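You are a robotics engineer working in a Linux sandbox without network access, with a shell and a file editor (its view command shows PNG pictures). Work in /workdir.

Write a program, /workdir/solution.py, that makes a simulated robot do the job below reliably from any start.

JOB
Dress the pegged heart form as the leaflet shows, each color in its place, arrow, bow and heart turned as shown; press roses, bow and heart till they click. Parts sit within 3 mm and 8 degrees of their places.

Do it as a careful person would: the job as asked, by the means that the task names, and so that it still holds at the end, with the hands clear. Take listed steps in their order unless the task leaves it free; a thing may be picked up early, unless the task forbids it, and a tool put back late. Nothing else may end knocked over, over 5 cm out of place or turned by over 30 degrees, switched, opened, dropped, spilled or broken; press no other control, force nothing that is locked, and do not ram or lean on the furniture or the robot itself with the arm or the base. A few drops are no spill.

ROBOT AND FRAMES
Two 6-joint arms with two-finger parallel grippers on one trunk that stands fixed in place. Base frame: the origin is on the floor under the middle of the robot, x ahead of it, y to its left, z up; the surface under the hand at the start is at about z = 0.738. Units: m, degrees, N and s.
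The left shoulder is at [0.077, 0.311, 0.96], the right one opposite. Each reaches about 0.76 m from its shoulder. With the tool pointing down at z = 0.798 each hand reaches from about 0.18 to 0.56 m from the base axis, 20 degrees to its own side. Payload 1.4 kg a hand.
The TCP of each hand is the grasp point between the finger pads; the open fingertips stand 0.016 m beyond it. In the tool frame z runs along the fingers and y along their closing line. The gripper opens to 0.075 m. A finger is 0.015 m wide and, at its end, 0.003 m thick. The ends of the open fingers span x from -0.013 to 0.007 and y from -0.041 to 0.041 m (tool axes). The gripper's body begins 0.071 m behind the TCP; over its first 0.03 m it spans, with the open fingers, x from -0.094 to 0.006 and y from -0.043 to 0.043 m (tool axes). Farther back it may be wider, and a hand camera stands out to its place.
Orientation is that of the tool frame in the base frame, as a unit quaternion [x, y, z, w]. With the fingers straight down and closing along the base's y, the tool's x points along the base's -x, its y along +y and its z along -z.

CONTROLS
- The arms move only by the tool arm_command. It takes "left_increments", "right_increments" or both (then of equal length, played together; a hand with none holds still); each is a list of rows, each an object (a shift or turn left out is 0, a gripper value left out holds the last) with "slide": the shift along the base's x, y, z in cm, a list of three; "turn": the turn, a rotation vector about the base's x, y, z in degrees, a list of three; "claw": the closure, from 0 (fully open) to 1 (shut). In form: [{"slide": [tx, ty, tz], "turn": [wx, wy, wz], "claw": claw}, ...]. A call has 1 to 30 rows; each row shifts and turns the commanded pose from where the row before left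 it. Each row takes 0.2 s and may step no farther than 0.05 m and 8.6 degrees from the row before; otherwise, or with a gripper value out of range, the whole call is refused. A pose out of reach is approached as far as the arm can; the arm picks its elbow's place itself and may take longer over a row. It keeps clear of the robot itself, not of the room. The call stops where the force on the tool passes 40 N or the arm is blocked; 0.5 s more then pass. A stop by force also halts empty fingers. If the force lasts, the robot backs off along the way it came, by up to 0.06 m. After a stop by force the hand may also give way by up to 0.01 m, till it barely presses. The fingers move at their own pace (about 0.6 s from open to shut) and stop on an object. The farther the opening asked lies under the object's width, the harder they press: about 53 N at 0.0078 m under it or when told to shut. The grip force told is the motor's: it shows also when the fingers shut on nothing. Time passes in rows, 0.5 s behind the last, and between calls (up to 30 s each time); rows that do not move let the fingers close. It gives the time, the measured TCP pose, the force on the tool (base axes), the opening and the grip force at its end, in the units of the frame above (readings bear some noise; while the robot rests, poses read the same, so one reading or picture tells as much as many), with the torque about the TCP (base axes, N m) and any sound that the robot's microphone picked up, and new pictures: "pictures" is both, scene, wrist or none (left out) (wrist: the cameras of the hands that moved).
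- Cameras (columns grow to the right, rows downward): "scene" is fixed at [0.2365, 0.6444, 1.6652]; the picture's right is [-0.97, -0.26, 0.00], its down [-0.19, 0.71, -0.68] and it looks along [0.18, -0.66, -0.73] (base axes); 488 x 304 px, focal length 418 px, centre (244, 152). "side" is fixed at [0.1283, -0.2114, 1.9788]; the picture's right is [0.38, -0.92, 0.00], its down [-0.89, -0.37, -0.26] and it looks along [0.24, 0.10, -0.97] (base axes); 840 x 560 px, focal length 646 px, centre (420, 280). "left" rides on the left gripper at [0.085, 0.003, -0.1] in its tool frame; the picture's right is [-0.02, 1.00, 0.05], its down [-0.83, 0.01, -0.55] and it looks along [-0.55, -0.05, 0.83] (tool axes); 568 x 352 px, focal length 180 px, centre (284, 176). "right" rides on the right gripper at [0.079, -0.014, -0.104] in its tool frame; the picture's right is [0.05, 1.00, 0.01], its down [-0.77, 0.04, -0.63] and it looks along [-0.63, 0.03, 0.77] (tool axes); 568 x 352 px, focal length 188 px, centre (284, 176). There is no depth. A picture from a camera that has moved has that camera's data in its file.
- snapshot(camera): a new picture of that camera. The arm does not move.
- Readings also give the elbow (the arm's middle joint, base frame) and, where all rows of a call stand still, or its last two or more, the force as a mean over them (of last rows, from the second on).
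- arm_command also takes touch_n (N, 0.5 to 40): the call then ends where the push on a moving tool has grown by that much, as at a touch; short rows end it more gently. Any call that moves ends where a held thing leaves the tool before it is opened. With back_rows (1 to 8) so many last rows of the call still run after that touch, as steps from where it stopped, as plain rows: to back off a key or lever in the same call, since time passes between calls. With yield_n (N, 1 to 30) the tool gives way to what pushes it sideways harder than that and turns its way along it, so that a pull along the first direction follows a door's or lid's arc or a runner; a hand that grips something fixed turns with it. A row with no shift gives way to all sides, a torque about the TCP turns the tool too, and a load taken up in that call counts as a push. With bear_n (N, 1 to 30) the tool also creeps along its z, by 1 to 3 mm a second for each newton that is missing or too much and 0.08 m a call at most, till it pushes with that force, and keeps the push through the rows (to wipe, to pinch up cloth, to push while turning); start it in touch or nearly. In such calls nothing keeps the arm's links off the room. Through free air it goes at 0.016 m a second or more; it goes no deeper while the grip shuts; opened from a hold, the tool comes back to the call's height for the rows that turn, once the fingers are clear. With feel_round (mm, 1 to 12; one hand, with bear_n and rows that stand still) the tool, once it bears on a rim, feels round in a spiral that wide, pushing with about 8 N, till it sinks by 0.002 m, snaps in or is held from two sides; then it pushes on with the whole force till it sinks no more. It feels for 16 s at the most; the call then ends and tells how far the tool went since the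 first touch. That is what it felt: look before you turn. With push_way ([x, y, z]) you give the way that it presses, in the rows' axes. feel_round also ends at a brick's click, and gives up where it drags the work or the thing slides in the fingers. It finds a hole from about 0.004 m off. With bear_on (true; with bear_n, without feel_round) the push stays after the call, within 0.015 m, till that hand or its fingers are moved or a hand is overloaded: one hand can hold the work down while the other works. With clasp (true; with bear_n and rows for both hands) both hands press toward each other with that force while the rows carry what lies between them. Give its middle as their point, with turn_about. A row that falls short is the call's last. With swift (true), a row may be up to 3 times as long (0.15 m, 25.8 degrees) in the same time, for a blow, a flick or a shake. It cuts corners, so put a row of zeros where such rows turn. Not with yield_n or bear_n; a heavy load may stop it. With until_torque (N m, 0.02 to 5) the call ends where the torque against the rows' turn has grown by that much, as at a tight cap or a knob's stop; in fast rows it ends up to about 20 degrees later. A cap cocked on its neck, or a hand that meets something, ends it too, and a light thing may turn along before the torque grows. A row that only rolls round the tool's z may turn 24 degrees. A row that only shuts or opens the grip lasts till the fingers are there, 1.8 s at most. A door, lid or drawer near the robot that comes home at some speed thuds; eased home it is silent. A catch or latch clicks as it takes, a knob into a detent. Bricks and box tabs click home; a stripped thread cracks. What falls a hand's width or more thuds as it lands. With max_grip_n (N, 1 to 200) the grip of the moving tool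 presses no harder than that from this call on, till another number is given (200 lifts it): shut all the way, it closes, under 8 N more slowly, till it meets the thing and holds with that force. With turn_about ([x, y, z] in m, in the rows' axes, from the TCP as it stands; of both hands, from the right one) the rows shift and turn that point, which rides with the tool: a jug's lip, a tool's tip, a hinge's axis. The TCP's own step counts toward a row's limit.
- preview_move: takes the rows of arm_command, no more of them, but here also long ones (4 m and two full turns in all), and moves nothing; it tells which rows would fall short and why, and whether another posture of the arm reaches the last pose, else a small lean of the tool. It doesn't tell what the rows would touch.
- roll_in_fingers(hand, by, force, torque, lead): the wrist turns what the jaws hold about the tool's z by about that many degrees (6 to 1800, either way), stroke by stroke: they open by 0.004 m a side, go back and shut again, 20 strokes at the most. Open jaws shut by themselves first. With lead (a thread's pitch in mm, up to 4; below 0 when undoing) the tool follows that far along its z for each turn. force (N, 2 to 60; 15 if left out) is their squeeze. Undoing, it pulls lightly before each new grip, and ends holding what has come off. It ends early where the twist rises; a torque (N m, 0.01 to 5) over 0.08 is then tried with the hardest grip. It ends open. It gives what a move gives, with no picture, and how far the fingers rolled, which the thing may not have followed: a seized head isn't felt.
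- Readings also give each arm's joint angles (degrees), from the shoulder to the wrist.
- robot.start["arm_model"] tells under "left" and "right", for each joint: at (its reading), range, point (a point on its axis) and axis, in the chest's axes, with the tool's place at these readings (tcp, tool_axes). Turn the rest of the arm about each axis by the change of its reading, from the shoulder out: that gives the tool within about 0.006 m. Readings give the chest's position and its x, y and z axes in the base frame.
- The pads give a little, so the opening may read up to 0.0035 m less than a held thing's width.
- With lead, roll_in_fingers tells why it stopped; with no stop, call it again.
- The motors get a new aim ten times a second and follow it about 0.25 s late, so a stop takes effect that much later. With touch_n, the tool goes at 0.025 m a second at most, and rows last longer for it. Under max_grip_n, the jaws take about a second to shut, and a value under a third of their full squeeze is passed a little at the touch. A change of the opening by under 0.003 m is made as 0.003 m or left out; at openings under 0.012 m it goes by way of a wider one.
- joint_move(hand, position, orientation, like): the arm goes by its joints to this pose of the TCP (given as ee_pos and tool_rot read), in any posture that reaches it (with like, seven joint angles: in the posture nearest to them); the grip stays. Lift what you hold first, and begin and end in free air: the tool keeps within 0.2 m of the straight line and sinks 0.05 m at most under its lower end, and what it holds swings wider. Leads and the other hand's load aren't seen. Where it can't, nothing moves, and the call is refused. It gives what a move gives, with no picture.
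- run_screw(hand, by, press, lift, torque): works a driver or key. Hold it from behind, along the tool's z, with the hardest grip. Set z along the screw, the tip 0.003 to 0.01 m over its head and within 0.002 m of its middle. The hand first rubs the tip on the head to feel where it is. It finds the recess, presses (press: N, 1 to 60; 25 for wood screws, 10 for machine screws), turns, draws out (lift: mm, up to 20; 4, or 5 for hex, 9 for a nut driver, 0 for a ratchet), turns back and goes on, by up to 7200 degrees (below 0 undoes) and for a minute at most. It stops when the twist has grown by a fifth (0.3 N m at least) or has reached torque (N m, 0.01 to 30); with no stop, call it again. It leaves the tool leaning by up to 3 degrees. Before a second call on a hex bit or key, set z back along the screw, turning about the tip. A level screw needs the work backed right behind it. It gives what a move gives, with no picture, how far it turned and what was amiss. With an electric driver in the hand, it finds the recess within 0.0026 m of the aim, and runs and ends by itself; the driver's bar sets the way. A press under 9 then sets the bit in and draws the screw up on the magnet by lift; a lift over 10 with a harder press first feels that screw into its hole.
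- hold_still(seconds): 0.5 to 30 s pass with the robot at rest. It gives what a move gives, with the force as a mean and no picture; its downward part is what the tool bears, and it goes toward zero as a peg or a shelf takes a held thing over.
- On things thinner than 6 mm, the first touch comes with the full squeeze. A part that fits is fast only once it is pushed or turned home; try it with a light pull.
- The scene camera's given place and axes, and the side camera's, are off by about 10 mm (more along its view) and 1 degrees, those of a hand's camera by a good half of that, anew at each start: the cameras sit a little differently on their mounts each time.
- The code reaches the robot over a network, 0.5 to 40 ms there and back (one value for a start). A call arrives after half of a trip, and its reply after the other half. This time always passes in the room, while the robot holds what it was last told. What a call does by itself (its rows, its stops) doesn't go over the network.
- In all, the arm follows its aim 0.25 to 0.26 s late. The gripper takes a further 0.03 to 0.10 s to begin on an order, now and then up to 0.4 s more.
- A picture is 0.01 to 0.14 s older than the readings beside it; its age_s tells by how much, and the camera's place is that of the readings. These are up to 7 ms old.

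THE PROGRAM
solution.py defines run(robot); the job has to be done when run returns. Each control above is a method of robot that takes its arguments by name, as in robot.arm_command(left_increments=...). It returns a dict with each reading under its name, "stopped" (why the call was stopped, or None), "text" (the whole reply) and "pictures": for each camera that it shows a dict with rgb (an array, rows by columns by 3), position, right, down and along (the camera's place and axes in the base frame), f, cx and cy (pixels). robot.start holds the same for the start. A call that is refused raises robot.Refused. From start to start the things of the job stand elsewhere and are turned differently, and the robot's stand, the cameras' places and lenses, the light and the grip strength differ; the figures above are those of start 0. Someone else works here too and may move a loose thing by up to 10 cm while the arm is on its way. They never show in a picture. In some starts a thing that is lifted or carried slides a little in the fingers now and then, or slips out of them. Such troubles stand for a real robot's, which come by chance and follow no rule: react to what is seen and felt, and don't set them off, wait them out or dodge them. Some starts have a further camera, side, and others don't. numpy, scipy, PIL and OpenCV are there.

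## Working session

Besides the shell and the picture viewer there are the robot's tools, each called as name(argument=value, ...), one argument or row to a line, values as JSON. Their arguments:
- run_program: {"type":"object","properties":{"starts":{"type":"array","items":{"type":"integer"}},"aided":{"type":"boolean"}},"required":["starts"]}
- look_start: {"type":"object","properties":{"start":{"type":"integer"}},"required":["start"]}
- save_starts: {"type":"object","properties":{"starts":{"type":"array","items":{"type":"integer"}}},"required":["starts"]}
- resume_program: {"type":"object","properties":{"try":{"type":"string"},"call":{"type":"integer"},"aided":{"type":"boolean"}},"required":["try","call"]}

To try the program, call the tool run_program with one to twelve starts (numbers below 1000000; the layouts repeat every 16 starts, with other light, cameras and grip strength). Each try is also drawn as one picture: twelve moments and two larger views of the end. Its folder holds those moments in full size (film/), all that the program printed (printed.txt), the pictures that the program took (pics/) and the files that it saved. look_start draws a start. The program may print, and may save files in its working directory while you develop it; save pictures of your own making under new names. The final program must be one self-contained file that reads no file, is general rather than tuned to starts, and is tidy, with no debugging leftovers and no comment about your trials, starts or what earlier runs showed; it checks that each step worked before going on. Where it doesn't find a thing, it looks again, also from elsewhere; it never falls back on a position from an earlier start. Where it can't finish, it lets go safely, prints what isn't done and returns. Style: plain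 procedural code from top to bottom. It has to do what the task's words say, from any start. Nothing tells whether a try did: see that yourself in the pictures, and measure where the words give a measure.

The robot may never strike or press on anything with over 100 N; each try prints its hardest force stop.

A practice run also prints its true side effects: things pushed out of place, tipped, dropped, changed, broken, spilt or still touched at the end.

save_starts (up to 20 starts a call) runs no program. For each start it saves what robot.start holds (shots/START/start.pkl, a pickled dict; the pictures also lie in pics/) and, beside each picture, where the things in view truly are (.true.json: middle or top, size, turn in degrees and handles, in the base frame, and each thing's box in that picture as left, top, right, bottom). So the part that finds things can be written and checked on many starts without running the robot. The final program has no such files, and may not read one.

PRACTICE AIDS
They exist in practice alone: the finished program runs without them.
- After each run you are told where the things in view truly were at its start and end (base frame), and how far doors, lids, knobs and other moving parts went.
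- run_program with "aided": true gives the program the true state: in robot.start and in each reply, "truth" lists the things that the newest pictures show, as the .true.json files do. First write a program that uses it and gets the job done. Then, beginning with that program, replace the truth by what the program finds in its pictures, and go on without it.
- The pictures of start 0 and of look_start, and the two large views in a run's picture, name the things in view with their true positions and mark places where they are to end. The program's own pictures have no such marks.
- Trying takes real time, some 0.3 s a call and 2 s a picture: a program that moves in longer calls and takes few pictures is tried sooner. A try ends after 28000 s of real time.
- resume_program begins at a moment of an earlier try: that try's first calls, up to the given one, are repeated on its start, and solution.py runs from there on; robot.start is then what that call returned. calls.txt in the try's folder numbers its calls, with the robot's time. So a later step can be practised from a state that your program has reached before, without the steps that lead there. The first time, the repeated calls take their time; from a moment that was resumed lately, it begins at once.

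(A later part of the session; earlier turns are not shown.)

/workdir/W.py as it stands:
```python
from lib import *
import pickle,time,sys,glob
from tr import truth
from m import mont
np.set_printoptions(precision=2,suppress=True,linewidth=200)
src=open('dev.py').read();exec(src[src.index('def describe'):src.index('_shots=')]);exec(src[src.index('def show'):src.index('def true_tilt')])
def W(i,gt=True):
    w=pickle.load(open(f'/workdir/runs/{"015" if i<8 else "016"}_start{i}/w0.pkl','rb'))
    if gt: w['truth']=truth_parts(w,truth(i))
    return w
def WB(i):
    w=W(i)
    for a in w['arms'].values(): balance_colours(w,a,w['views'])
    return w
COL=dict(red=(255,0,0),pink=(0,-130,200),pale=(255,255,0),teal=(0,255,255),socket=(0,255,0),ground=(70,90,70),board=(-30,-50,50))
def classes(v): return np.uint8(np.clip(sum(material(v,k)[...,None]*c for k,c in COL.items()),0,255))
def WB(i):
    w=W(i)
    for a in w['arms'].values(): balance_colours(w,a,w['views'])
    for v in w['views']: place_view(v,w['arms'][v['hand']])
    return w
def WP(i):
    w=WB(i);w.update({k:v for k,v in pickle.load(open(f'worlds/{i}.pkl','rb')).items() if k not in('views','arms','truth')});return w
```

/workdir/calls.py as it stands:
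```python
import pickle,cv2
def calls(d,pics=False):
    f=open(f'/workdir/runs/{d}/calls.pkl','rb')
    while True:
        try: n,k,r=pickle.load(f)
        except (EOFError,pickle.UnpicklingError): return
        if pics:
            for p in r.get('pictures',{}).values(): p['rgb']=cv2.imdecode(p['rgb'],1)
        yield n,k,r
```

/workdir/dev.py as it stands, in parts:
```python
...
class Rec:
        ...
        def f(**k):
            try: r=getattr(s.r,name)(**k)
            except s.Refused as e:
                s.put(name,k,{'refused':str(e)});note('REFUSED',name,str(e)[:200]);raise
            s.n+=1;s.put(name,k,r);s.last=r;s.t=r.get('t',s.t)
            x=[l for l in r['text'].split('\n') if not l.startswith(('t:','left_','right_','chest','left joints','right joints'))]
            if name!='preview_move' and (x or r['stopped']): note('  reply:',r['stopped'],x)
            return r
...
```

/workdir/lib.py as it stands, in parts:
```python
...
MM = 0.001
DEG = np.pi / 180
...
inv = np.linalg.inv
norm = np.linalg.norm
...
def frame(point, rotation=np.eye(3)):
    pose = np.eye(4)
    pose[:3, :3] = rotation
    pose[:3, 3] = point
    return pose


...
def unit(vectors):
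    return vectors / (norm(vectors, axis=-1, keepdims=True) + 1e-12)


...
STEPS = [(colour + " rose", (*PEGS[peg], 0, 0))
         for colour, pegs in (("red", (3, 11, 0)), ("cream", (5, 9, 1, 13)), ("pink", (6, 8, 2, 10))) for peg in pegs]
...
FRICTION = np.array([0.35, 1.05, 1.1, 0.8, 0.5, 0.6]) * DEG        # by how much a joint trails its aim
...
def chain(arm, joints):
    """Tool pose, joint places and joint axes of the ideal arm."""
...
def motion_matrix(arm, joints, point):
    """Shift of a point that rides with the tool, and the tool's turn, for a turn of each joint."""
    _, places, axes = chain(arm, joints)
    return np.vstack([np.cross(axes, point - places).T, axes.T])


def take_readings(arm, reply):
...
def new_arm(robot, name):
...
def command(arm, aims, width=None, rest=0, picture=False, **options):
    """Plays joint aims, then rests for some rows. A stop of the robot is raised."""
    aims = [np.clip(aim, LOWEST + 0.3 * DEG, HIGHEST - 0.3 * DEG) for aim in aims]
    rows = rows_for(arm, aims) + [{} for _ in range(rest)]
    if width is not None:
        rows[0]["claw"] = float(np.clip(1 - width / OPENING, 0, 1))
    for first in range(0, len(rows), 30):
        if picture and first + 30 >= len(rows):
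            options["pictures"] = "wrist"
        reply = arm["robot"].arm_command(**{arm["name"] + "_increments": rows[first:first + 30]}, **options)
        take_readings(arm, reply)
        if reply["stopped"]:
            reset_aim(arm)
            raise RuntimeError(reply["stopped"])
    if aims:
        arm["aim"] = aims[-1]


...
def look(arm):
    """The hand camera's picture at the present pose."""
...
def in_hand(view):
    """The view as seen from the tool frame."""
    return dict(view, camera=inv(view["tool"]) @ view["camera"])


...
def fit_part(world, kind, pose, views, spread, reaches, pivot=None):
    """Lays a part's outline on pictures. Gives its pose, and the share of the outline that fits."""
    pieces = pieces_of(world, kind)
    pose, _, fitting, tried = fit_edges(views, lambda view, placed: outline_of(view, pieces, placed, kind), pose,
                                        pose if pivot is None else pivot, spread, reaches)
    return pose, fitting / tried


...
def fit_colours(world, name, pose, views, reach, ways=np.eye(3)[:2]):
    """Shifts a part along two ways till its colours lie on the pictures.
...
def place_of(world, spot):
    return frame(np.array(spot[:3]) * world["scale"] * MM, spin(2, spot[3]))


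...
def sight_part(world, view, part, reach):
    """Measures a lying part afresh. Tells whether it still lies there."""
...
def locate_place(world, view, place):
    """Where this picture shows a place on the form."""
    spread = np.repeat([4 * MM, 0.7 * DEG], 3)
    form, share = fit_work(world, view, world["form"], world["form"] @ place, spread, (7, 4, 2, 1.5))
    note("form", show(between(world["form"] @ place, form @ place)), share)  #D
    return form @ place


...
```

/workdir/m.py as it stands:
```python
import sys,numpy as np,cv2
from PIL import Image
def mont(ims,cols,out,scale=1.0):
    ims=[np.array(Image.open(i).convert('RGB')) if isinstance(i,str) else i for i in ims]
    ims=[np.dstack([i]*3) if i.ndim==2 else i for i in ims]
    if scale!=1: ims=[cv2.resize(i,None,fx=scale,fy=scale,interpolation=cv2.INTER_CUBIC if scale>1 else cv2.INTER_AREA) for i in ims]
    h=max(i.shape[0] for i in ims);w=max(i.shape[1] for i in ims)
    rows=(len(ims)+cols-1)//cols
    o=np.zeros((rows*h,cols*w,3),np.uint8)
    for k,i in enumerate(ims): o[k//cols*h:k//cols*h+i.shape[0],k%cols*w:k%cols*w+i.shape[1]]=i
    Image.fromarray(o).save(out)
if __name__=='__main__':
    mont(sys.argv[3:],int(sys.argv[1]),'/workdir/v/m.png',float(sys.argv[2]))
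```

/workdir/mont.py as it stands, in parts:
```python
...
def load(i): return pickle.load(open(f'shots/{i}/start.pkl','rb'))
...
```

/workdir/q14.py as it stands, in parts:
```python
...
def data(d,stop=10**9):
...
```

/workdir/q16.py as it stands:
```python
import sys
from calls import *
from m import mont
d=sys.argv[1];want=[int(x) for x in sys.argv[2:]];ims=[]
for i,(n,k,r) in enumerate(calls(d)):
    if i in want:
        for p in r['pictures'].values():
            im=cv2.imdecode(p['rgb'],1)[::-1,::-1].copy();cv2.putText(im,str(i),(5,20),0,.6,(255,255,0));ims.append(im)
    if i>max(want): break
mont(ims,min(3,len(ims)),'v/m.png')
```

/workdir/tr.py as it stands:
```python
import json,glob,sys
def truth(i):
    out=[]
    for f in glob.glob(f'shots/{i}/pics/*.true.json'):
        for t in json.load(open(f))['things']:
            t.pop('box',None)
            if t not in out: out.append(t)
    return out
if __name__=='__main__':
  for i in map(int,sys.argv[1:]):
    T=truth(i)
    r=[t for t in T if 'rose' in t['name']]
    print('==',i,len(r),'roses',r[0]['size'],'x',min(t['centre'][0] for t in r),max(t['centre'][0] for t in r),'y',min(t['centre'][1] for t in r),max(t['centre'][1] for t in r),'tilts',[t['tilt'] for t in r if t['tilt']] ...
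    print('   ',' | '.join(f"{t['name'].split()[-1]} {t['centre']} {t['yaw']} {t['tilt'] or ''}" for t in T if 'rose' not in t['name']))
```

View /workdir/v/m.png

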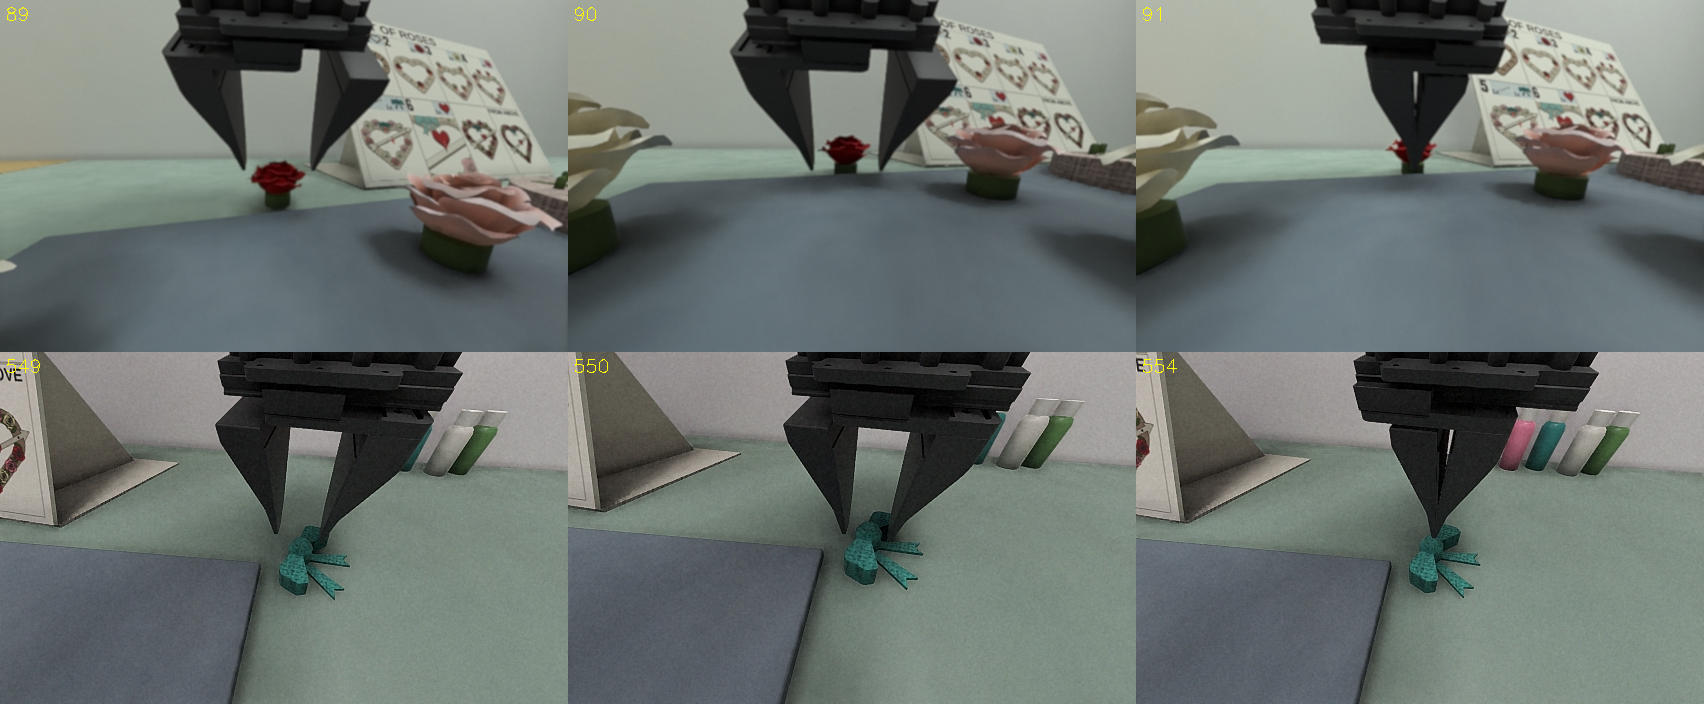

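```bash
cd /workdir && cat > q15.py <<'E'
from q14 import *
for d in sys.argv[2:]:
    DD=data(d)
    for h,D in DD.items():
      a=new_arm(R,h);n=int(sys.argv[1])
      D=[x for x in D if np.abs(x[2]).sum()>0]
      for s0 in range(0,len(D),n):
        rows=[];y=[];J=[]
        for i,q,S,L,T in D[s0:s0+n]:
            P=chain(a,q)[0];Ji=np.linalg.inv(motion_matrix(a,q,P[:3,3]));Ji=np.c_[Ji[:,:3]*MM,Ji[:,3:]@P[:3,:3]*DEG]/DEG
            for j in range(6):
                if S[j]: rows.append(Ji[j]);y.append((L[j]-S[j]*FRICTION[j])/DEG);J.append(j)
        A=np.vstack([rows,np.diag([.1]*3+[.6]*3)]);y=np.r_[y,np.zeros(6)];w=np.ones(len(y))
        for _ in range(4):
            x=np.linalg.lstsq(A*w[:,None],y*w,rcond=None)[0];r=y-A@x;w=1/np.sqrt(1+(r/.4)**2)
        print(d,h[0],D[s0][0],len(y),x,round(np.abs(y).mean(),2),round(np.abs(r).mean(),2))
E
python3 q15.py 14 017_start{0,4} 2>/dev/null; cat > q17.py <<'E'
from q14 import *
for h,D in data(sys.argv[1]).items():
    X=sorted([(q[2]/DEG,S[2],L[2]/DEG,i) for i,q,S,L,T in D if S[2]])
    print(h,' '.join(f'{a:.0f}:{c-b:+.1f}({i})' for a,b,c,i in X))
E
python3 q17.py 017_start4
```

```text
017_start0 l 2 34 [ 0.31 -0.56  1.25  0.14 -0.1   0.14] 0.17 0.12
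017_start0 l 38 54 [ 0.95 -0.97  0.37  0.07 -0.25 -0.01] 0.25 0.2
017_start0 l 82 31 [ 1.09  0.42 -0.79  0.2  -0.05  0.  ] 0.41 0.33
017_start0 l 132 31 [ 0.4  -0.83 -0.67  0.2   0.05 -0.04] 0.26 0.24
017_start0 l 172 49 [ 0.58  0.07  1.42  0.2  -0.28  0.11] 0.31 0.24
017_start0 l 262 29 [ 0.82  2.4   0.1   0.07 -0.16  0.08] 0.59 0.2
017_start0 l 292 22 [ 2.12  0.01 -0.86 -0.12 -0.35  0.07] 0.96 0.84
017_start0 r 1 34 [-0.46  0.36  0.72 -0.21  0.09 -0.1 ] 0.16 0.15
017_start0 r 26 62 [ 0.46 -0.28  0.82 -0.12 -0.13 -0.07] 0.24 0.22
017_start0 r 99 28 [ 0.39 -0.1  -0.45 -0.09 -0.19  0.02] 0.15 0.12
017_start0 r 139 27 [-0.19  0.23 -0.19 -0.21 -0.14  0.05] 0.13 0.1
017_start0 r 177 45 [ 0.34 -0.64  0.63 -0.17 -0.15 -0.1 ] 0.25 0.2
017_start0 r 296 21 [ 0.98 -0.86  1.44 -0.23  0.03 -0.56] 0.24 0.15
017_start4 l 2 37 [ 0.54 -1.05 -0.81  0.2   0.22 -0.15] 0.32 0.24
017_start4 l 38 55 [ 0.39 -0.65  0.26  0.   -0.   -0.03] 0.29 0.22
017_start4 l 121 41 [ 1.72  1.72  0.45 -0.13 -0.05 -0.07] 0.26 0.23
017_start4 l 282 24 [ 4.1   2.33  1.3  -0.23 -0.21  0.07] 0.37 0.27
017_start4 l 326 33 [ 1.76  0.26 -0.2   0.07 -0.17 -0.16] 0.34 0.23
017_start4 l 439 21 [ 0.3   0.46  2.16  0.11 -0.14 -0.03] 0.21 0.19
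017_start4 l 495 36 [ 0.45  0.89  0.05 -0.11 -0.11 -0.02] 0.23 0.2
017_start4 l 582 9 [ 0.1   1.18  0.    0.06  0.   -0.02] 0.06 0.05
017_start4 r 1 32 [ 0.07  0.46 -0.27  0.02 -0.04 -0.13] 0.15 0.14
017_start4 r 26 56 [-0.17  0.93 -0.13 -0.11 -0.09  0.09] 0.18 0.17
017_start4 r 103 41 [ 0.62  0.58  0.33 -0.24 -0.05  0.05] 0.21 0.17
017_start4 r 369 39 [-1.47  0.23  0.25 -0.02 -0.08  0.17] 0.31 0.19
017_start4 r 557 36 [-1.73 -0.52  0.81  0.13 -0.16  0.35] 0.41 0.21
017_start4 r 590 29 [-1.28  0.15  0.21 -0.21 -0.09 -0.44] 0.36 0.2
left -72:+0.9(428) -56:-0.7(105) -54:-0.9(44) -48:-2.6(37) -46:+0.5(281) -45:+0.1(527) -43:-1.6(35) -42:-1.1(304) -38:-0.2(39) -36:-0.3(36) -34:+0.8(290) -34:-1.0(348) -31:-0.5(45) -29:-1.2(38) -27:-1.3(305) -25:-0.5(437) -20:-0.4(43) -16:+0.5(497) -16:-0.4(7) -12:-0.3(40) -9:-0.2(495) -8:+0.4(498) -8:+0.5(243) -7:-1.0(491) -6:-0.2(151) -2:-1.1(111) 0:-0.0(528) 0:-0.1(12) 1:-0.8(501) 1:-0.9(246) 5:-0.9(42) 16:-0.5(242) 16:-0.2(282) 21:-0.6(240) 22:-0.6(237) 32:-0.4(253) 39:+0.1(177)
right -66:+4.6(579) -52:+1.4(556) -49:+1.1(567) -48:+1.0(590) -23:+0.7(400) -23:-0.1(153) -20:+0.3(28) -20:-0.8(378) -18:-0.2(31) -16:-0.0(18) -9:+0.7(595) -9:+0.3(612) -7:-0.2(47) -7:+0.5(502) -7:+0.3(247) -6:+0.1(585) -6:+0.1(562) 0:+0.4(34) 1:+0.9(635) 1:-0.2(369) 1:+0.4(580) 1:-0.4(27) 2:-0.0(104) 2:-0.6(356) 2:-0.1(401) 2:-0.3(176) 2:-0.4(557) 6:-0.2(23) 6:+0.7(634) 13:-0.5(160) 13:-0.3(175) 17:+0.1(83) 17:-0.3(103) 20:-0.1(26) 21:+0.2(547) 32:+0.0(33) 32:+0.4(529) 32:+0.3(613) 35:-0.5(24) 37:+0.2(74) 39:-0.6(54)
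```

```bash
cd /workdir && sed -n '649,824p' runs/017_start0/log.txt | grep -v "mounted\|before\|\] form \[" | cut -c1-170 | head -75; grep -h "found bow" runs/017_start*/log.txt | cut -c1-100 | awk '{print $NF}' | tr '\n' ' '; sed -n 1,8p runs/017_start0/log.txt | cut -c1-150
```

```text
[664 1388] ===== arrow [ 42.1 -60.4] R tilt5>5 roll-6>-89 w16 x-43 bank0 =0.6
[665 1393] sight [0.68 4.4 ] 0.834 [ 1.13 -1.31  0.44] 0.9551
[666 1394] sight [-4.69  0.26] 0.824 [ 2.82 -2.09 -0.26] 0.9361
[667 1396] sight [-6.36  6.51] 0.8651 [-0.14  0.31 -0.02] 1.0
[667 1396] down [ 5.61 -6.78 -0.06 -0.58 -0.03  0.17]
[669 1399] grip [-8.27  1.04] 0.8429 [-7.95 -0.12  0.03 -2.49 -0.33 -0.4 ] 0.8903 0.0143 true tilt 0 yaw -46.0 mine 0.5
[671 1405] grip [ 4.35 -0.42] 0.9128 [ 0.57 -0.08 -0.21 -0.92  0.25  0.09] 0.8846 0.0143 true tilt 1 yaw -79.0 mine 0.6
[673 1407] grip [ 4.72 -0.37] 0.9176 [-0.08 -0.07 -0.17 -0.3   0.24  0.02] 0.8385 0.0143 true tilt 2 yaw -80.0 mine 0.5
[680 1418] grip [ 3.38 -0.31] 0.9135 [ 0.23  0.01 -0.2  -0.    0.32  0.05] 0.8232 0.014 true tilt 3 yaw -80.0 mine 0.4
[680 1418] LOWERED 0 [-0.11 -0.88  8.72 -0.03  0.6  -0.09] [-3.4 -1.9  9.1]
[691 1434] grip [ 1.97 -0.35] 0.9126 [ 0.06 -0.05  0.11 -0.48 -0.23  0.05] 0.8148 0.014 true tilt 3 yaw -80.0 mine 0.4
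[691 1434] LOWERED 1 [ 1.98  0.75  8.91  0.09  0.55 -0.  ] [-2.2 -1.1  7.7]
[702 1450] grip [ 1.89 -0.13] 0.9044 [-0.05  0.04 -0.08  0.32  0.17 -0.02] 0.8199 0.014 true tilt 3 yaw -80.0 mine 0.9
[702 1450] LOWERED 2 [ 0.44 -0.28  8.85 -0.03  0.63 -0.05] [-1.9 -1.1  8.2]
[703 1452] grip [ 0.51 -0.21] 0.9083 [ 0.02  0.03  0.05  0.11 -0.07 -0.  ] 0.8086 0.014 true tilt 3 yaw -80.0 mine 0.6
[703 1452] LOWERED 3 [ 0.51 -0.25  8.93 -0.05  0.52 -0.07] [-3.1 -0.8  8.4]
[710 1462] grip [-0.34 -0.2 ] 0.9069 [-0.27  0.01 -0.02  0.13  0.05 -0.  ] 0.8232 0.014 true tilt 3 yaw -80.0 mine 0.1
[710 1462] LOWERED 4 [-0.39 -0.14  8.69  0.15 -0.01 -0.08] [-4.2 -1.9  9.8]
[715 1470] grip [ 3.76 -0.31] 0.9116 [ 0.01 -0.04 -0.   -0.23 -0.02 -0.01] 0.8261 0.014 true tilt 4 yaw -80.0 mine 0.4
[715 1470] LOWERED 5 [ 0.34  0.13  8.9   0.08 -0.09 -0.04] [-2.8 -1.1  9.4]
[715 1470] MISHAP the arrow does not go home
[728 1510] form again 0.3295 [ 0.24 -1.04  0.    0.    0.    0.  ]
[728 1510] found arrow [ 44.07 -27.08  76.95] -82 1 0.8364
[728 1510] found bow [ 48.7  -45.09  74.57] -118 0 0.0014
[728 1510] found bow [ 45.59 -45.13  74.53] 120 0 -0.4369
[728 1510] found bow [ 47.81 -41.45  74.52] -33 0 -0.5556
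[728 1510] found heart [ 37.2  -44.02  74.54] 5 0 0.3116
[728 1510] rose [(0, np.float64(0.38)), (30, np.float64(0.09)), (62, np.float64(0.07)), (105, np.float64(-0.1)), (148, np.float64(0.04)), (180, np.float64(-0.02)), (0, np
[728 1510] found red rose [69.46  1.46 73.64] 0 0 0.7153
[728 1510] ===== arrow [ 44.07 -27.08] R tilt-1>-0 roll-86>-87 w16 x-43 bank-1 =0.8
[729 1520] sight [0.93 5.27] 0.8881 [-0.03  0.43  0.19] 0.9922
[730 1522] sight [ 0.32 -0.09] 0.896 [ 0.2  -1.29  0.01] 0.927
[731 1524] sight [0.05 2.74] 0.8811 [ 0.01 -1.37 -0.08] 0.9135
[731 1524] down [-2.73 -1.76 -3.68 -0.53  0.01  0.57]
[735 1530] grip [0.48 0.18] 0.8982 [-0.01  0.02 -0.5  -1.34  0.54  0.1 ] 0.8701 0.0143 true tilt 2 yaw -82.0 mine 1.5
[737 1533] grip [ 1.17 -0.22] 0.9075 [ 0.85 -0.    0.07 -0.36 -0.12 -0.01] 0.8547 0.0143 true tilt 2 yaw -79.0 mine 0.3
[739 1536] grip [ 3.01 -0.19] 0.8943 [ 3.78 -0.1  -0.23 -0.27  0.33  0.01] 0.9006 0.0143 true tilt 3 yaw -80.0 mine 0.3
[747 1548] grip [-2.63 -0.01] 0.8729 [ 0.04 -0.34  0.47 -1.36 -0.59 -0.13] 0.8817 0.0143 true tilt 3 yaw -81.0 mine 1.3
[747 1548] LOWERED 0 [-0.3   0.05  0.16  0.37  1.45 -0.25] [-1.3 -0.1  2.7]
[748 1549] pressed 5 [ 1.9 -1.   6.6] False
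[751 1553] MISHAP no bow in sight
[764 1592] form again 0.3489 [ 0.24 -1.04  0.    0.    0.    0.  ]
[764 1592] found bow [ 48.58 -45.03  74.75] -118 0 0.3962
[764 1592] found heart [ 36.84 -44.59  74.51] -3 0 0.1768
[764 1592] rose [(0, np.float64(0.36)), (30, np.float64(0.07)), (62, np.float64(0.08)), (105, np.float64(-0.11)), (148, np.float64(0.04)), (180, np.float64(-0.09)), (0, n
[764 1592] found red rose [69.47  1.67 73.64] 0 0 0.6569
[764 1592] ===== bow [ 48.58 -45.03] R tilt10>10 roll64>53 w20 x0 bank0 =3.6
[765 1600] sight [ 0.44 -1.57] 0.7768 [ 0.26  0.38 -0.09] 0.8571
[766 1602] sight [-0.4  -0.56] 0.798 [0.33 0.84 0.42] 0.8136
[767 1603] sight [-0.25 -0.66] 0.8308 [ 0.48  0.75 -0.18] 0.7586
[767 1603] down [-0.74 -1.39 -2.07  0.13 -0.47 -0.13]
[769 1606] grip [-0.22 -0.04] 0.8372 [ 0.35 -0.45 -0.78  0.21  0.43 -1.29] 0.7988 0.0192 true tilt 0 yaw -120.0 mine 0.1
[771 1611] grip [-0.58  0.43] 0.6849 [-0.63  0.08 -0.34 -0.47  2.63 -0.12] 0.6471 0.0192 true tilt 1 yaw -104.0 mine 0.6
[773 1614] grip [-0.37  0.18] 0.6821 [-0.33 -0.02 -0.07  0.09  1.28 -0.63] 0.6036 0.0192 true tilt 3 yaw -105.0 mine 0.4
[784 1629] grip [-0.36 -0.58] 0.6347 [ 0.03 -0.18 -0.13  0.78  0.43  0.51] 0.5614 0.0192 true tilt 7 yaw -104.0 mine 3.2
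[784 1629] LOWERED 0 [ 4.62 -0.71 11.65  0.06 -2.11  1.05] [-0.2 -1.   7.5]
[795 1645] grip [-0.62  0.09] 0.7481 [-0.55  0.13  0.36  0.37 -1.48 -0.23] 0.521 0.0192 true tilt 9 yaw -104.0 mine 4.8
[795 1645] LOWERED 1 [ 5.13  2.16  8.77  1.98 -4.56  0.01] [-2.6 -0.5  6.5]
[806 1661] grip [-0.58  0.24] 0.737 [-0.16  0.1   0.12  0.06 -0.09  0.28] 0.5714 0.0192 true tilt 10 yaw -104.0 mine 6.6
[806 1661] LOWERED 2 [-0.77 -0.26  8.66  1.87 -6.1   0.24] [-1.7 -1.2  5.5]
[814 1673] grip [-0.52 -0.09] 0.8019 [-0.26 -0.22  0.33 -0.17 -0.3   0.29] 0.6118 0.0192 true tilt 13 yaw -104.0 mine 9.8
[814 1673] LOWERED 3 [ 0.19 -0.03  2.58  2.14 -8.67  0.52] [-2.2 -0.8  4.5]
[819 1680] pressed 32 [ 0.2 -0.3 30. ] False
[831 1698] grip [3.29 1.96] 0.6464 [ 1.3   1.18  0.27  4.52  0.54 -0.3 ] 0.5455 0.0192 true tilt 11 yaw -106.0 mine 14.5
[831 1698] LOWERED 4 [ 3.8   3.2   8.01  4.59 -8.73 -0.26] [-2.3 -0.5  6.3]
[842 1713] grip [-1.4   0.43] 0.6161 [ 0.35 -0.38  0.31 -1.13 -0.25 -0.53] 0.6 0.0192 true tilt 13 yaw -105.0 mine 12.7
[842 1713] LOWERED 5 [  2.     0.4    8.95   3.78 -11.79  -0.29] [-4.6 -1.1  7.6]
[842 1713] MISHAP the bow does not go home
[844 1722] grip [-1.3   0.25] 0.7127 [ 0.01  0.48  0.03  0.37 -0.06  0.86] 0.6287 0.0192 true tilt 6 yaw -128.0 mine 0.2
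[845 1724] set down [-4.58 -1.04  1.77  0.49  0.15  1.28] [-0.8 -0.3  5.5]
[847 1727] sight [-5.88 -3.4 ] 0.8968 [0.46 0.89 0.47] 0.8705
[859 1761] form again 0.3472 [ 0.24 -1.04  0.    0.    0.    0.  ]
[859 1761] found bow [40.24 -4.56 74.47] -128 0 0.53
[859 1761] found heart [ 37.21 -44.01  74.5 ] 4 0 0.5272
[859 1761] rose [(0, np.float64(0.34)), (30, np.float64(0.05)), (62, np.float64(0.09)), (105, np.float64(-0.13)), (148, np.float64(0.02)), (180, np.float64(-0.11)), (0, n
0.5978 0.3167 0.3026 0.2874 0.3048 0.5029 0.3113 0.3323 0.3848 0.3403 0.0014 -0.4369 -0.5556 0.3962 0.53 0.6451 0.1438 0.1364 0.1388 0.2561 0.1608 0.128 0.1234 0.4995 0.1773 0.2247 0.2217 0.215 0.551 -0.4507 -0.2536 -0.5279 -0.7204 -0.771 -0.7612 -0.5035 -1.0544 -0.5576 -0.4997 -0.1241 -0.1741 -0.3995 -0.6129 -0.5159 -0.9653 -0.6042 -0.6229 -0.7115 -0.2684 -0.4651 -0.3908 -0.467 -0.2885 -0.3461 [45 123] found arrow [ 42.22 -60.31  74.56] -45 1 0.8366
[45 123] found bow [ 48.64 -44.93  74.6 ] -119 0 0.5978
[45 123] found heart [ 37.17 -44.12  74.47] 5 0 0.731
[45 123] rose [(0, np.float64(1.05)), (30, np.float64(0.67)), (62, np.float64(0.65)), (105, np.float64(0.46)), (148, np.float64(0.47)), (180, np.float
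[45 123] found red rose [47.09  7.82 74.51] 0 0 0.8767
[45 123] rose [(0, np.float64(0.95)), (30, np.float64(0.63)), (62, np.float64(0.75)), (105, np.float64(0.52)), (148, np.float64(0.46)), (180, np.float
[45 123] found red rose [52.2  12.37 74.51] 0 0 0.784
[45 123] rose [(0, np.float64(0.55)), (30, np.float64(0.23)), (62, np.float64(0.21)), (105, np.float64(-0.14)), (148, np.float64(-0.04)), (180, np.flo
```

```bash
cd /workdir && cat > rp.py <<'E'
from W import *
from calls import calls
import re
def replay(d,lo=0,hi=10**9,only=None):
    "yields i, world (last saved), call args, reply, view"
    ws=sorted(int(f.split('/w')[-1][:-4]) for f in glob.glob(f'/workdir/runs/{d}/w*.pkl'));w=None
    first=int(re.match(r'\[(\d+)',open(f'/workdir/runs/{d}/log.txt').readline()).group(1));off=first if first>50 and 'found arrow' not in open(f'/workdir/runs/{d}/log.txt').readline() else 0
    for i,(n,k,r) in enumerate(calls(d)):
        i+=off
        if i>hi: return
        v=None
        if w is not None and 'text' in r:
            for h,a in w['arms'].items():
                if h+'_increments' in k or k.get('hand')==h:
                    want=i>=lo and h in r['pictures'] and (only is None or i in only)
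                    if want: r['pictures'][h]['rgb']=cv2.imdecode(r['pictures'][h]['rgb'],1)
                    take_readings(a,r)
                    if want: v=look(a)
            if i>=lo: yield i,w,k,r,v
        if i in ws and (i>=max([x for x in ws if x<lo],default=0)): w=pickle.load(open(f'/workdir/runs/{d}/w{i}.pkl','rb'))
def log(d): return [(int(m.group(1)),m.group(2)) for m in (re.match(r'\[(\d+) \d+\] (.*)',l) for l in open(f'/workdir/runs/{d}/log.txt')) if m]
E
cat > q18.py <<'E'
from rp import *
out=[]
for d in sys.argv[1:]:
    L=log(d);eps=[]
    for i,t in L:
        if t.startswith('====='): eps.append(dict(name=re.match(r'===== ([a-z ]+) \[',t).group(1),tilt=re.search(r'tilt(\S+)',t).group(1),i=i,grips=[],low=[],sights=[]))
        elif t.startswith('grip'): eps[-1]['grips'].append(i)
        elif t.startswith('sight'): eps[-1]['sights'].append(i)
        elif t.startswith('LOWERED'): eps[-1]['low'].append(i)
        elif t.startswith('pressed') and (t.endswith('True') or eps[-1]['name']=='arrow'): eps[-1]['ok']=i
    eps=[e for e in eps if 'ok' in e];only={i for e in eps for i in e['grips']+e['sights']}
    for i,w,k,r,v in replay(d,0,eps[-1]['ok']+1,only):
        for e in eps:
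            if v and i in e['grips']+e['sights']: e.setdefault('views',{})[i]=v;e['w']=w;e['d']=d
    out+=eps
pickle.dump(out,open('eps.pkl','wb'));print(len(out))
E
python3 q18.py 017_start{0,4,9}; cat > q19.py <<'E'
from W import *
eps=pickle.load(open('eps.pkl','rb'));E=[]
for e in eps:
    w=e['w'];kind=e['name'].split()[-1];V=e['views'];v0=V[e['grips'][0]];vl=V[e['low'][-1]]
    part=min([p for p in w['parts'] if p['name']==e['name'] and 'place' not in p],key=lambda p:norm(p['pose'][:3,3]-v0['tool'][:3,3]))
    place=min([place_of(w,s[1]) for s in STEPS if s[0]==e['name']],key=lambda p:norm((w['form']@p)[:3,3]-vl['tool'][:3,3]))
    for i in e['sights']: sight_part(w,V[i],part,0.016)
    g0=inv(v0['tool'])@part['pose'];up=v0['tool'][2,:3];ah=unit(np.cross([0,1,0],up));piv=frame([0,0,0],np.array([ah,np.cross(up,ah),up]).T)
    rz=0.01 if kind=='rose' else 6
    g0=fit_colours(w,part['name'],g0,[in_hand(v0)],0.012,piv[:3,:2].T)[0]
    g0=fit_part(w,kind,g0,[in_hand(v0)],np.array([3*MM,3*MM,.01*MM,.01*DEG,.01*DEG,rz*DEG]),(4,2.5,1.5),piv)[0]
    part['pose']=vl['tool']@g0;goal=locate_place(w,vl,place);c=vl['camera'][:3,3];ray=unit(part['pose'][:3,3]-c)
    true=(goal[:2,3]-c[:2])@ray[:2]/(ray[:2]@ray[:2]);cam=in_hand(v0)['camera'][:3,3]
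    res=[]
    for i in e['grips'][:4]:
        g,sh=fit_part(w,kind,g0,[in_hand(V[i])],np.array([9*MM,9*MM,9*MM,.01*DEG,.01*DEG,rz*DEG]),(2.5,1.5,1.5),piv);res.append(norm(g[:3,3]-cam)-true)
    print(e['d'][4:],e['i'],e['name'],v0['hand'][0],e['tilt'],f"by ground {(norm(g0[:3,3]-cam)-true)*1e3:.1f} by size",np.array(res)*1e3)
E
python3 q19.py
```

```text
29Traceback (most recent call last):
  File "/workdir/q19.py", line 7, in <module>
    for i in e['sights']: sight_part(w,V[i],part,0.016)
                          ~~~~~~~~~~^^^^^^^^^^^^^^^^^^^
  File "/workdir/lib.py", line 1536, in sight_part
    note("sight", show(between(part["pose"], rough))[:2], agreement, show(between(rough, pose))[[0, 1, 5]], share)  #D
                  ^^^^
NameError: name 'show' is not defined. Did you mean: 'shot'?
```

```bash
cd /workdir && cat build.py; sed -i 's/^def W(i,gt=True):/import lib;lib.show=show;lib.true_tilt=lambda *a:0;lib.describe=describe\ndef W(i,gt=True):/' W.py; python3 q19.py
```

```text
import glob,sys
def source(extra=(),debug=True):
    s=''.join(open(f).read() for f in sorted(glob.glob('/workdir/src/*.py'))+list(extra))
    return s if debug else ''.join(l for l in s.splitlines(True) if not l.rstrip().endswith('#D'))
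if __name__=='__main__':
    open('/workdir/lib.py','w').write(source()+'\nLOG=[]\ndef note(*a): LOG.append([round(float(x),2) if isinstance(x,(float,np.floating)) else x for x in a])\ndef shot(*a,**k): pass\n')
    if sys.argv[1:]!=['lib']: open('/workdir/solution.py','w').write(source(sys.argv[1:],bool(sys.argv[1:])).rstrip()+'\n')
start0 45 red rose r 25>25 by ground 0.4 by size [ 1.04 -2.9  -2.57 -1.81]
start0 63 red rose l 25>25 by ground -0.3 by size [3.17 5.17 5.41 3.  ]
start0 189 cream rose r 20>20 by ground 1.4 by size [-0.12 -4.66 -1.93 -2.  ]
start0 212 cream rose r 25>25 by ground 0.4 by size [ 0.29 -4.7  -4.62 -3.46]
start0 297 cream rose r 20>20 by ground 1.6 by size [-0.04 -4.33 -4.23 -4.39]
start0 388 cream rose r 20>20 by ground 1.1 by size [ 1.38 -2.17 -3.03 -0.08]
start0 406 pink rose r 20>20 by ground 0.4 by size [-0.35 -3.33 -2.13  1.13]
start0 516 pink rose r 20>20 by ground 1.4 by size [-1.23 -2.71 -2.54 -0.42]
start0 539 pink rose r 30>30 by ground -1.0 by size [ 0.77  1.33 -0.72 -2.49]
start0 631 pink rose r 25>25 by ground 1.6 by size [-0.74 -1.63 -0.52 -3.94]
start0 728 arrow r -1>-0 by ground -19.5 by size [-19.54 -19.36 -19.52 -18.62]
start4 45 red rose r 20>20 by ground 4.1 by size [ 1.54  0.23 -0.57 -0.3 ]
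start4 74 red rose r 25>25 by ground 5.3 by size [ 0.36 -4.52 -2.33 -2.22]
start4 103 red rose l 30>30 by ground -10.5 by size [-0.21 -0.34 -0.18 -0.76]
start4 151 cream rose r 20>20 by ground 3.6 by size [ 0.97 -3.23 -0.56 -1.09]
start4 251 cream rose l 30>30 by ground -1.2 by size [ 0.29 -0.29 -0.46 -0.36]
start4 281 cream rose l 25>25 by ground 0.6 by size [ 0.09 -0.91 -0.62 -0.85]
start4 304 cream rose l 20>20 by ground -2.0 by size [ 0.03  0.08 -1.08  0.46]
start4 348 pink rose r 20>20 by ground 2.2 by size [-1.8  -6.09 -3.01 -1.61]
start4 369 pink rose r 25>25 by ground 2.6 by size [ 0.65 -0.99 -1.91 -1.41]
start4 400 pink rose l 30>30 by ground -2.3 by size [ 1.26 -0.86 -4.01  0.63]
start4 506 pink rose l 20>20 by ground -0.2 by size [1.61 0.99 2.05 2.36]
start4 527 arrow r -0>0 by ground 5.3 by size [2.62 1.1  1.23 1.14]
start4 589 bow r 15>15 by ground 2.6 by size [ 0.08 -0.64 -0.58 -0.57]
start4 612 heart r -10>-10 by ground 0.6 by size [-1.08 -1.43 -1.72 -1.13]
start9 45 red rose r 20>20 by ground 2.3 by size [ 2.32  0.59  0.87 -0.32]
start9 67 red rose r 20>20 by ground 2.5 by size [ 2.49  2.11 -0.6  -0.62]
start9 127 cream rose r 20>20 by ground 2.7 by size [ 0.31 -0.94  0.45  1.02]
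start9 150 cream rose r 20>20 by ground 4.5 by size [ 3.27 -0.34  0.6  -0.47]
```

```bash
cd /workdir && awk '/^\[527 /,/^\[547 /' runs/017_start4/log.txt | cut -c1-180; grep -h "found arrow" runs/017_start4/log.txt | head -3; python3 - <<'E'
from tr import truth
for i in range(32):
    for t in truth(i):
        if 'arrow' in t['name']: print(i,t['tilt'],t['size'],t['foot_top_z'],end=' | ');break
E
rm -f v/m.png; python3 q16.py 017_start4 528 530 543; mv v/m.png v/a.png; python3 q16.py 017_start0 667 680 729; mv v/m.png v/b.png; python3 m.py 1 1 v/a.png v/b.png
```

```text
[527 984] ===== arrow [ 31.21 -48.4 ] R tilt-0>0 roll30>87 w15 x23 bank-8 =2.0
[529 993] sight [-5.33 -0.76] 0.7731 [ 1.65  0.08 -0.01] 0.8425
[530 995] sight [ 3.29 -0.2 ] 0.8481 [-2.67  0.03 -0.11] 0.8414
[531 996] sight [-0.35 -0.36] 0.7898 [ 0.52  0.15 -0.01] 0.9068
[531 996] down [-2.77  4.18  4.16  0.43  0.61  0.26]
[537 1004] grip [ 3.4  -0.01] 0.7939 [-0.55  0.74 -1.09  0.8   4.24 -0.04] 0.9326 0.0139 true tilt 6 yaw 178.0 mine 8.1
[539 1012] grip [ 3.66 -0.13] 0.7758 [-0.1   0.11  0.18  0.45 -0.01  0.03] 0.9282 0.0139 true tilt 4 yaw -75.0 mine 0.4
[539 1012] form [-1.09 -0.13  0.48  0.07 -0.19 -0.11] 0.85
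[541 1014] grip [ 4.82 -0.09] 0.7866 [0.06 0.06 0.11 0.26 0.05 0.02] 0.9487 0.0139 true tilt 4 yaw -75.0 mine 0.2
[541 1014] form [-1.27  0.07  1.24 -0.07 -0.14 -0.11] 0.8289
[541 1014] before [-1.32 -0.73 12.55 -0.17  0.26 -0.06]
[543 1018] grip [5.58 0.02] 0.7388 [ 0.    0.05  0.01  0.11  0.15 -0.01] 0.9482 0.0139 true tilt 4 yaw -74.0 mine 0.9
[543 1018] form [-1.5   0.77  0.71  0.13 -0.14 -0.22] 0.8051
[543 1018] LOWERED 0 [-0.93 -1.39 -0.47 -0.76  0.95  0.2 ] [-1.7  0.3  1.4]
[544 1019] pressed 5 [-0.4  1.1  1. ] False
[547 1023] ===== bow [ 48.52 -61.96] R tilt15>15 roll20>-98 w20 x0 bank0 =4.6
[45 124] found arrow [ 31.05 -48.37  74.4 ] 178 0 0.8748
[251 499] found arrow [ 30.99 -48.5   74.31] 177 9 0.8931
[506 941] found arrow [ 31.21 -48.4   74.07] 177 8 0.8982
0 0 [0.322, 0.04, 0.02] [0.747, 0.767] | 1 0 [0.352, 0.044, 0.022] [0.748, 0.77] | 2 0 [0.335, 0.042, 0.021] [0.748, 0.769] | 3 6 [0.338, 0.042, 0.021] [0.739, 0.777] | 4 0 [0.314, 0.039, 0.02] [0.745, 0.764] | 5 0 [0.326, 0.041, 0.02] [0.748, 0.768] | 6 0 [0.357, 0.044, 0.022] [0.741, 0.763] | 7 0 [0.341, 0.042, 0.021] [0.746, 0.767] | 8 0 [0.34, 0.042, 0.021] [0.752, 0.773] | 9 4 [0.33, 0.041, 0.021] [0.73, 0.763] | 10 0 [0.32, 0.04, 0.02] [0.744, 0.764] | 11 5 [0.335, 0.042, 0.021] [0.742, 0.781] | 12 0 [0.319, 0.04, 0.02] [0.741, 0.76] | 13 0 [0.321, 0.04, 0.02] [0.736, 0.756] | 14 0 [0.323, 0.04, 0.02] [0.747, 0.767] | 15 3 [0.335, 0.042, 0.021] [0.748, 0.785] | 16 0 [0.322, 0.04, 0.02] [0.747, 0.767] | 17 0 [0.352, 0.044, 0.022] [0.748, 0.77] | 18 0 [0.335, 0.042, 0.021] [0.748, 0.769] | 19 6 [0.338, 0.042, 0.021] [0.739, 0.777] | 20 0 [0.314, 0.039, 0.02] [0.745, 0.764] | 21 0 [0.326, 0.041, 0.02] [0.748, 0.768] | 22 0 [0.357, 0.044, 0.022] [0.741, 0.763] | 23 0 [0.341, 0.042, 0.021] [0.746, 0.767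] | 24 0 [0.34, 0.042, 0.021] [0.752, 0.773] | 25 4 [0.33, 0.041, 0.021] [0.73, 0.763] | 26 0 [0.32, 0.04, 0.02] [0.744, 0.764] | 27 5 [0.335, 0.042, 0.021] [0.742, 0.781] | 28 0 [0.319, 0.04, 0.02] [0.741, 0.76] | 29 0 [0.321, 0.04, 0.02] [0.736, 0.756] | 30 0 [0.323, 0.04, 0.02] [0.747, 0.767] | 31 3 [0.335, 0.042, 0.021] [0.748, 0.785] | 
```

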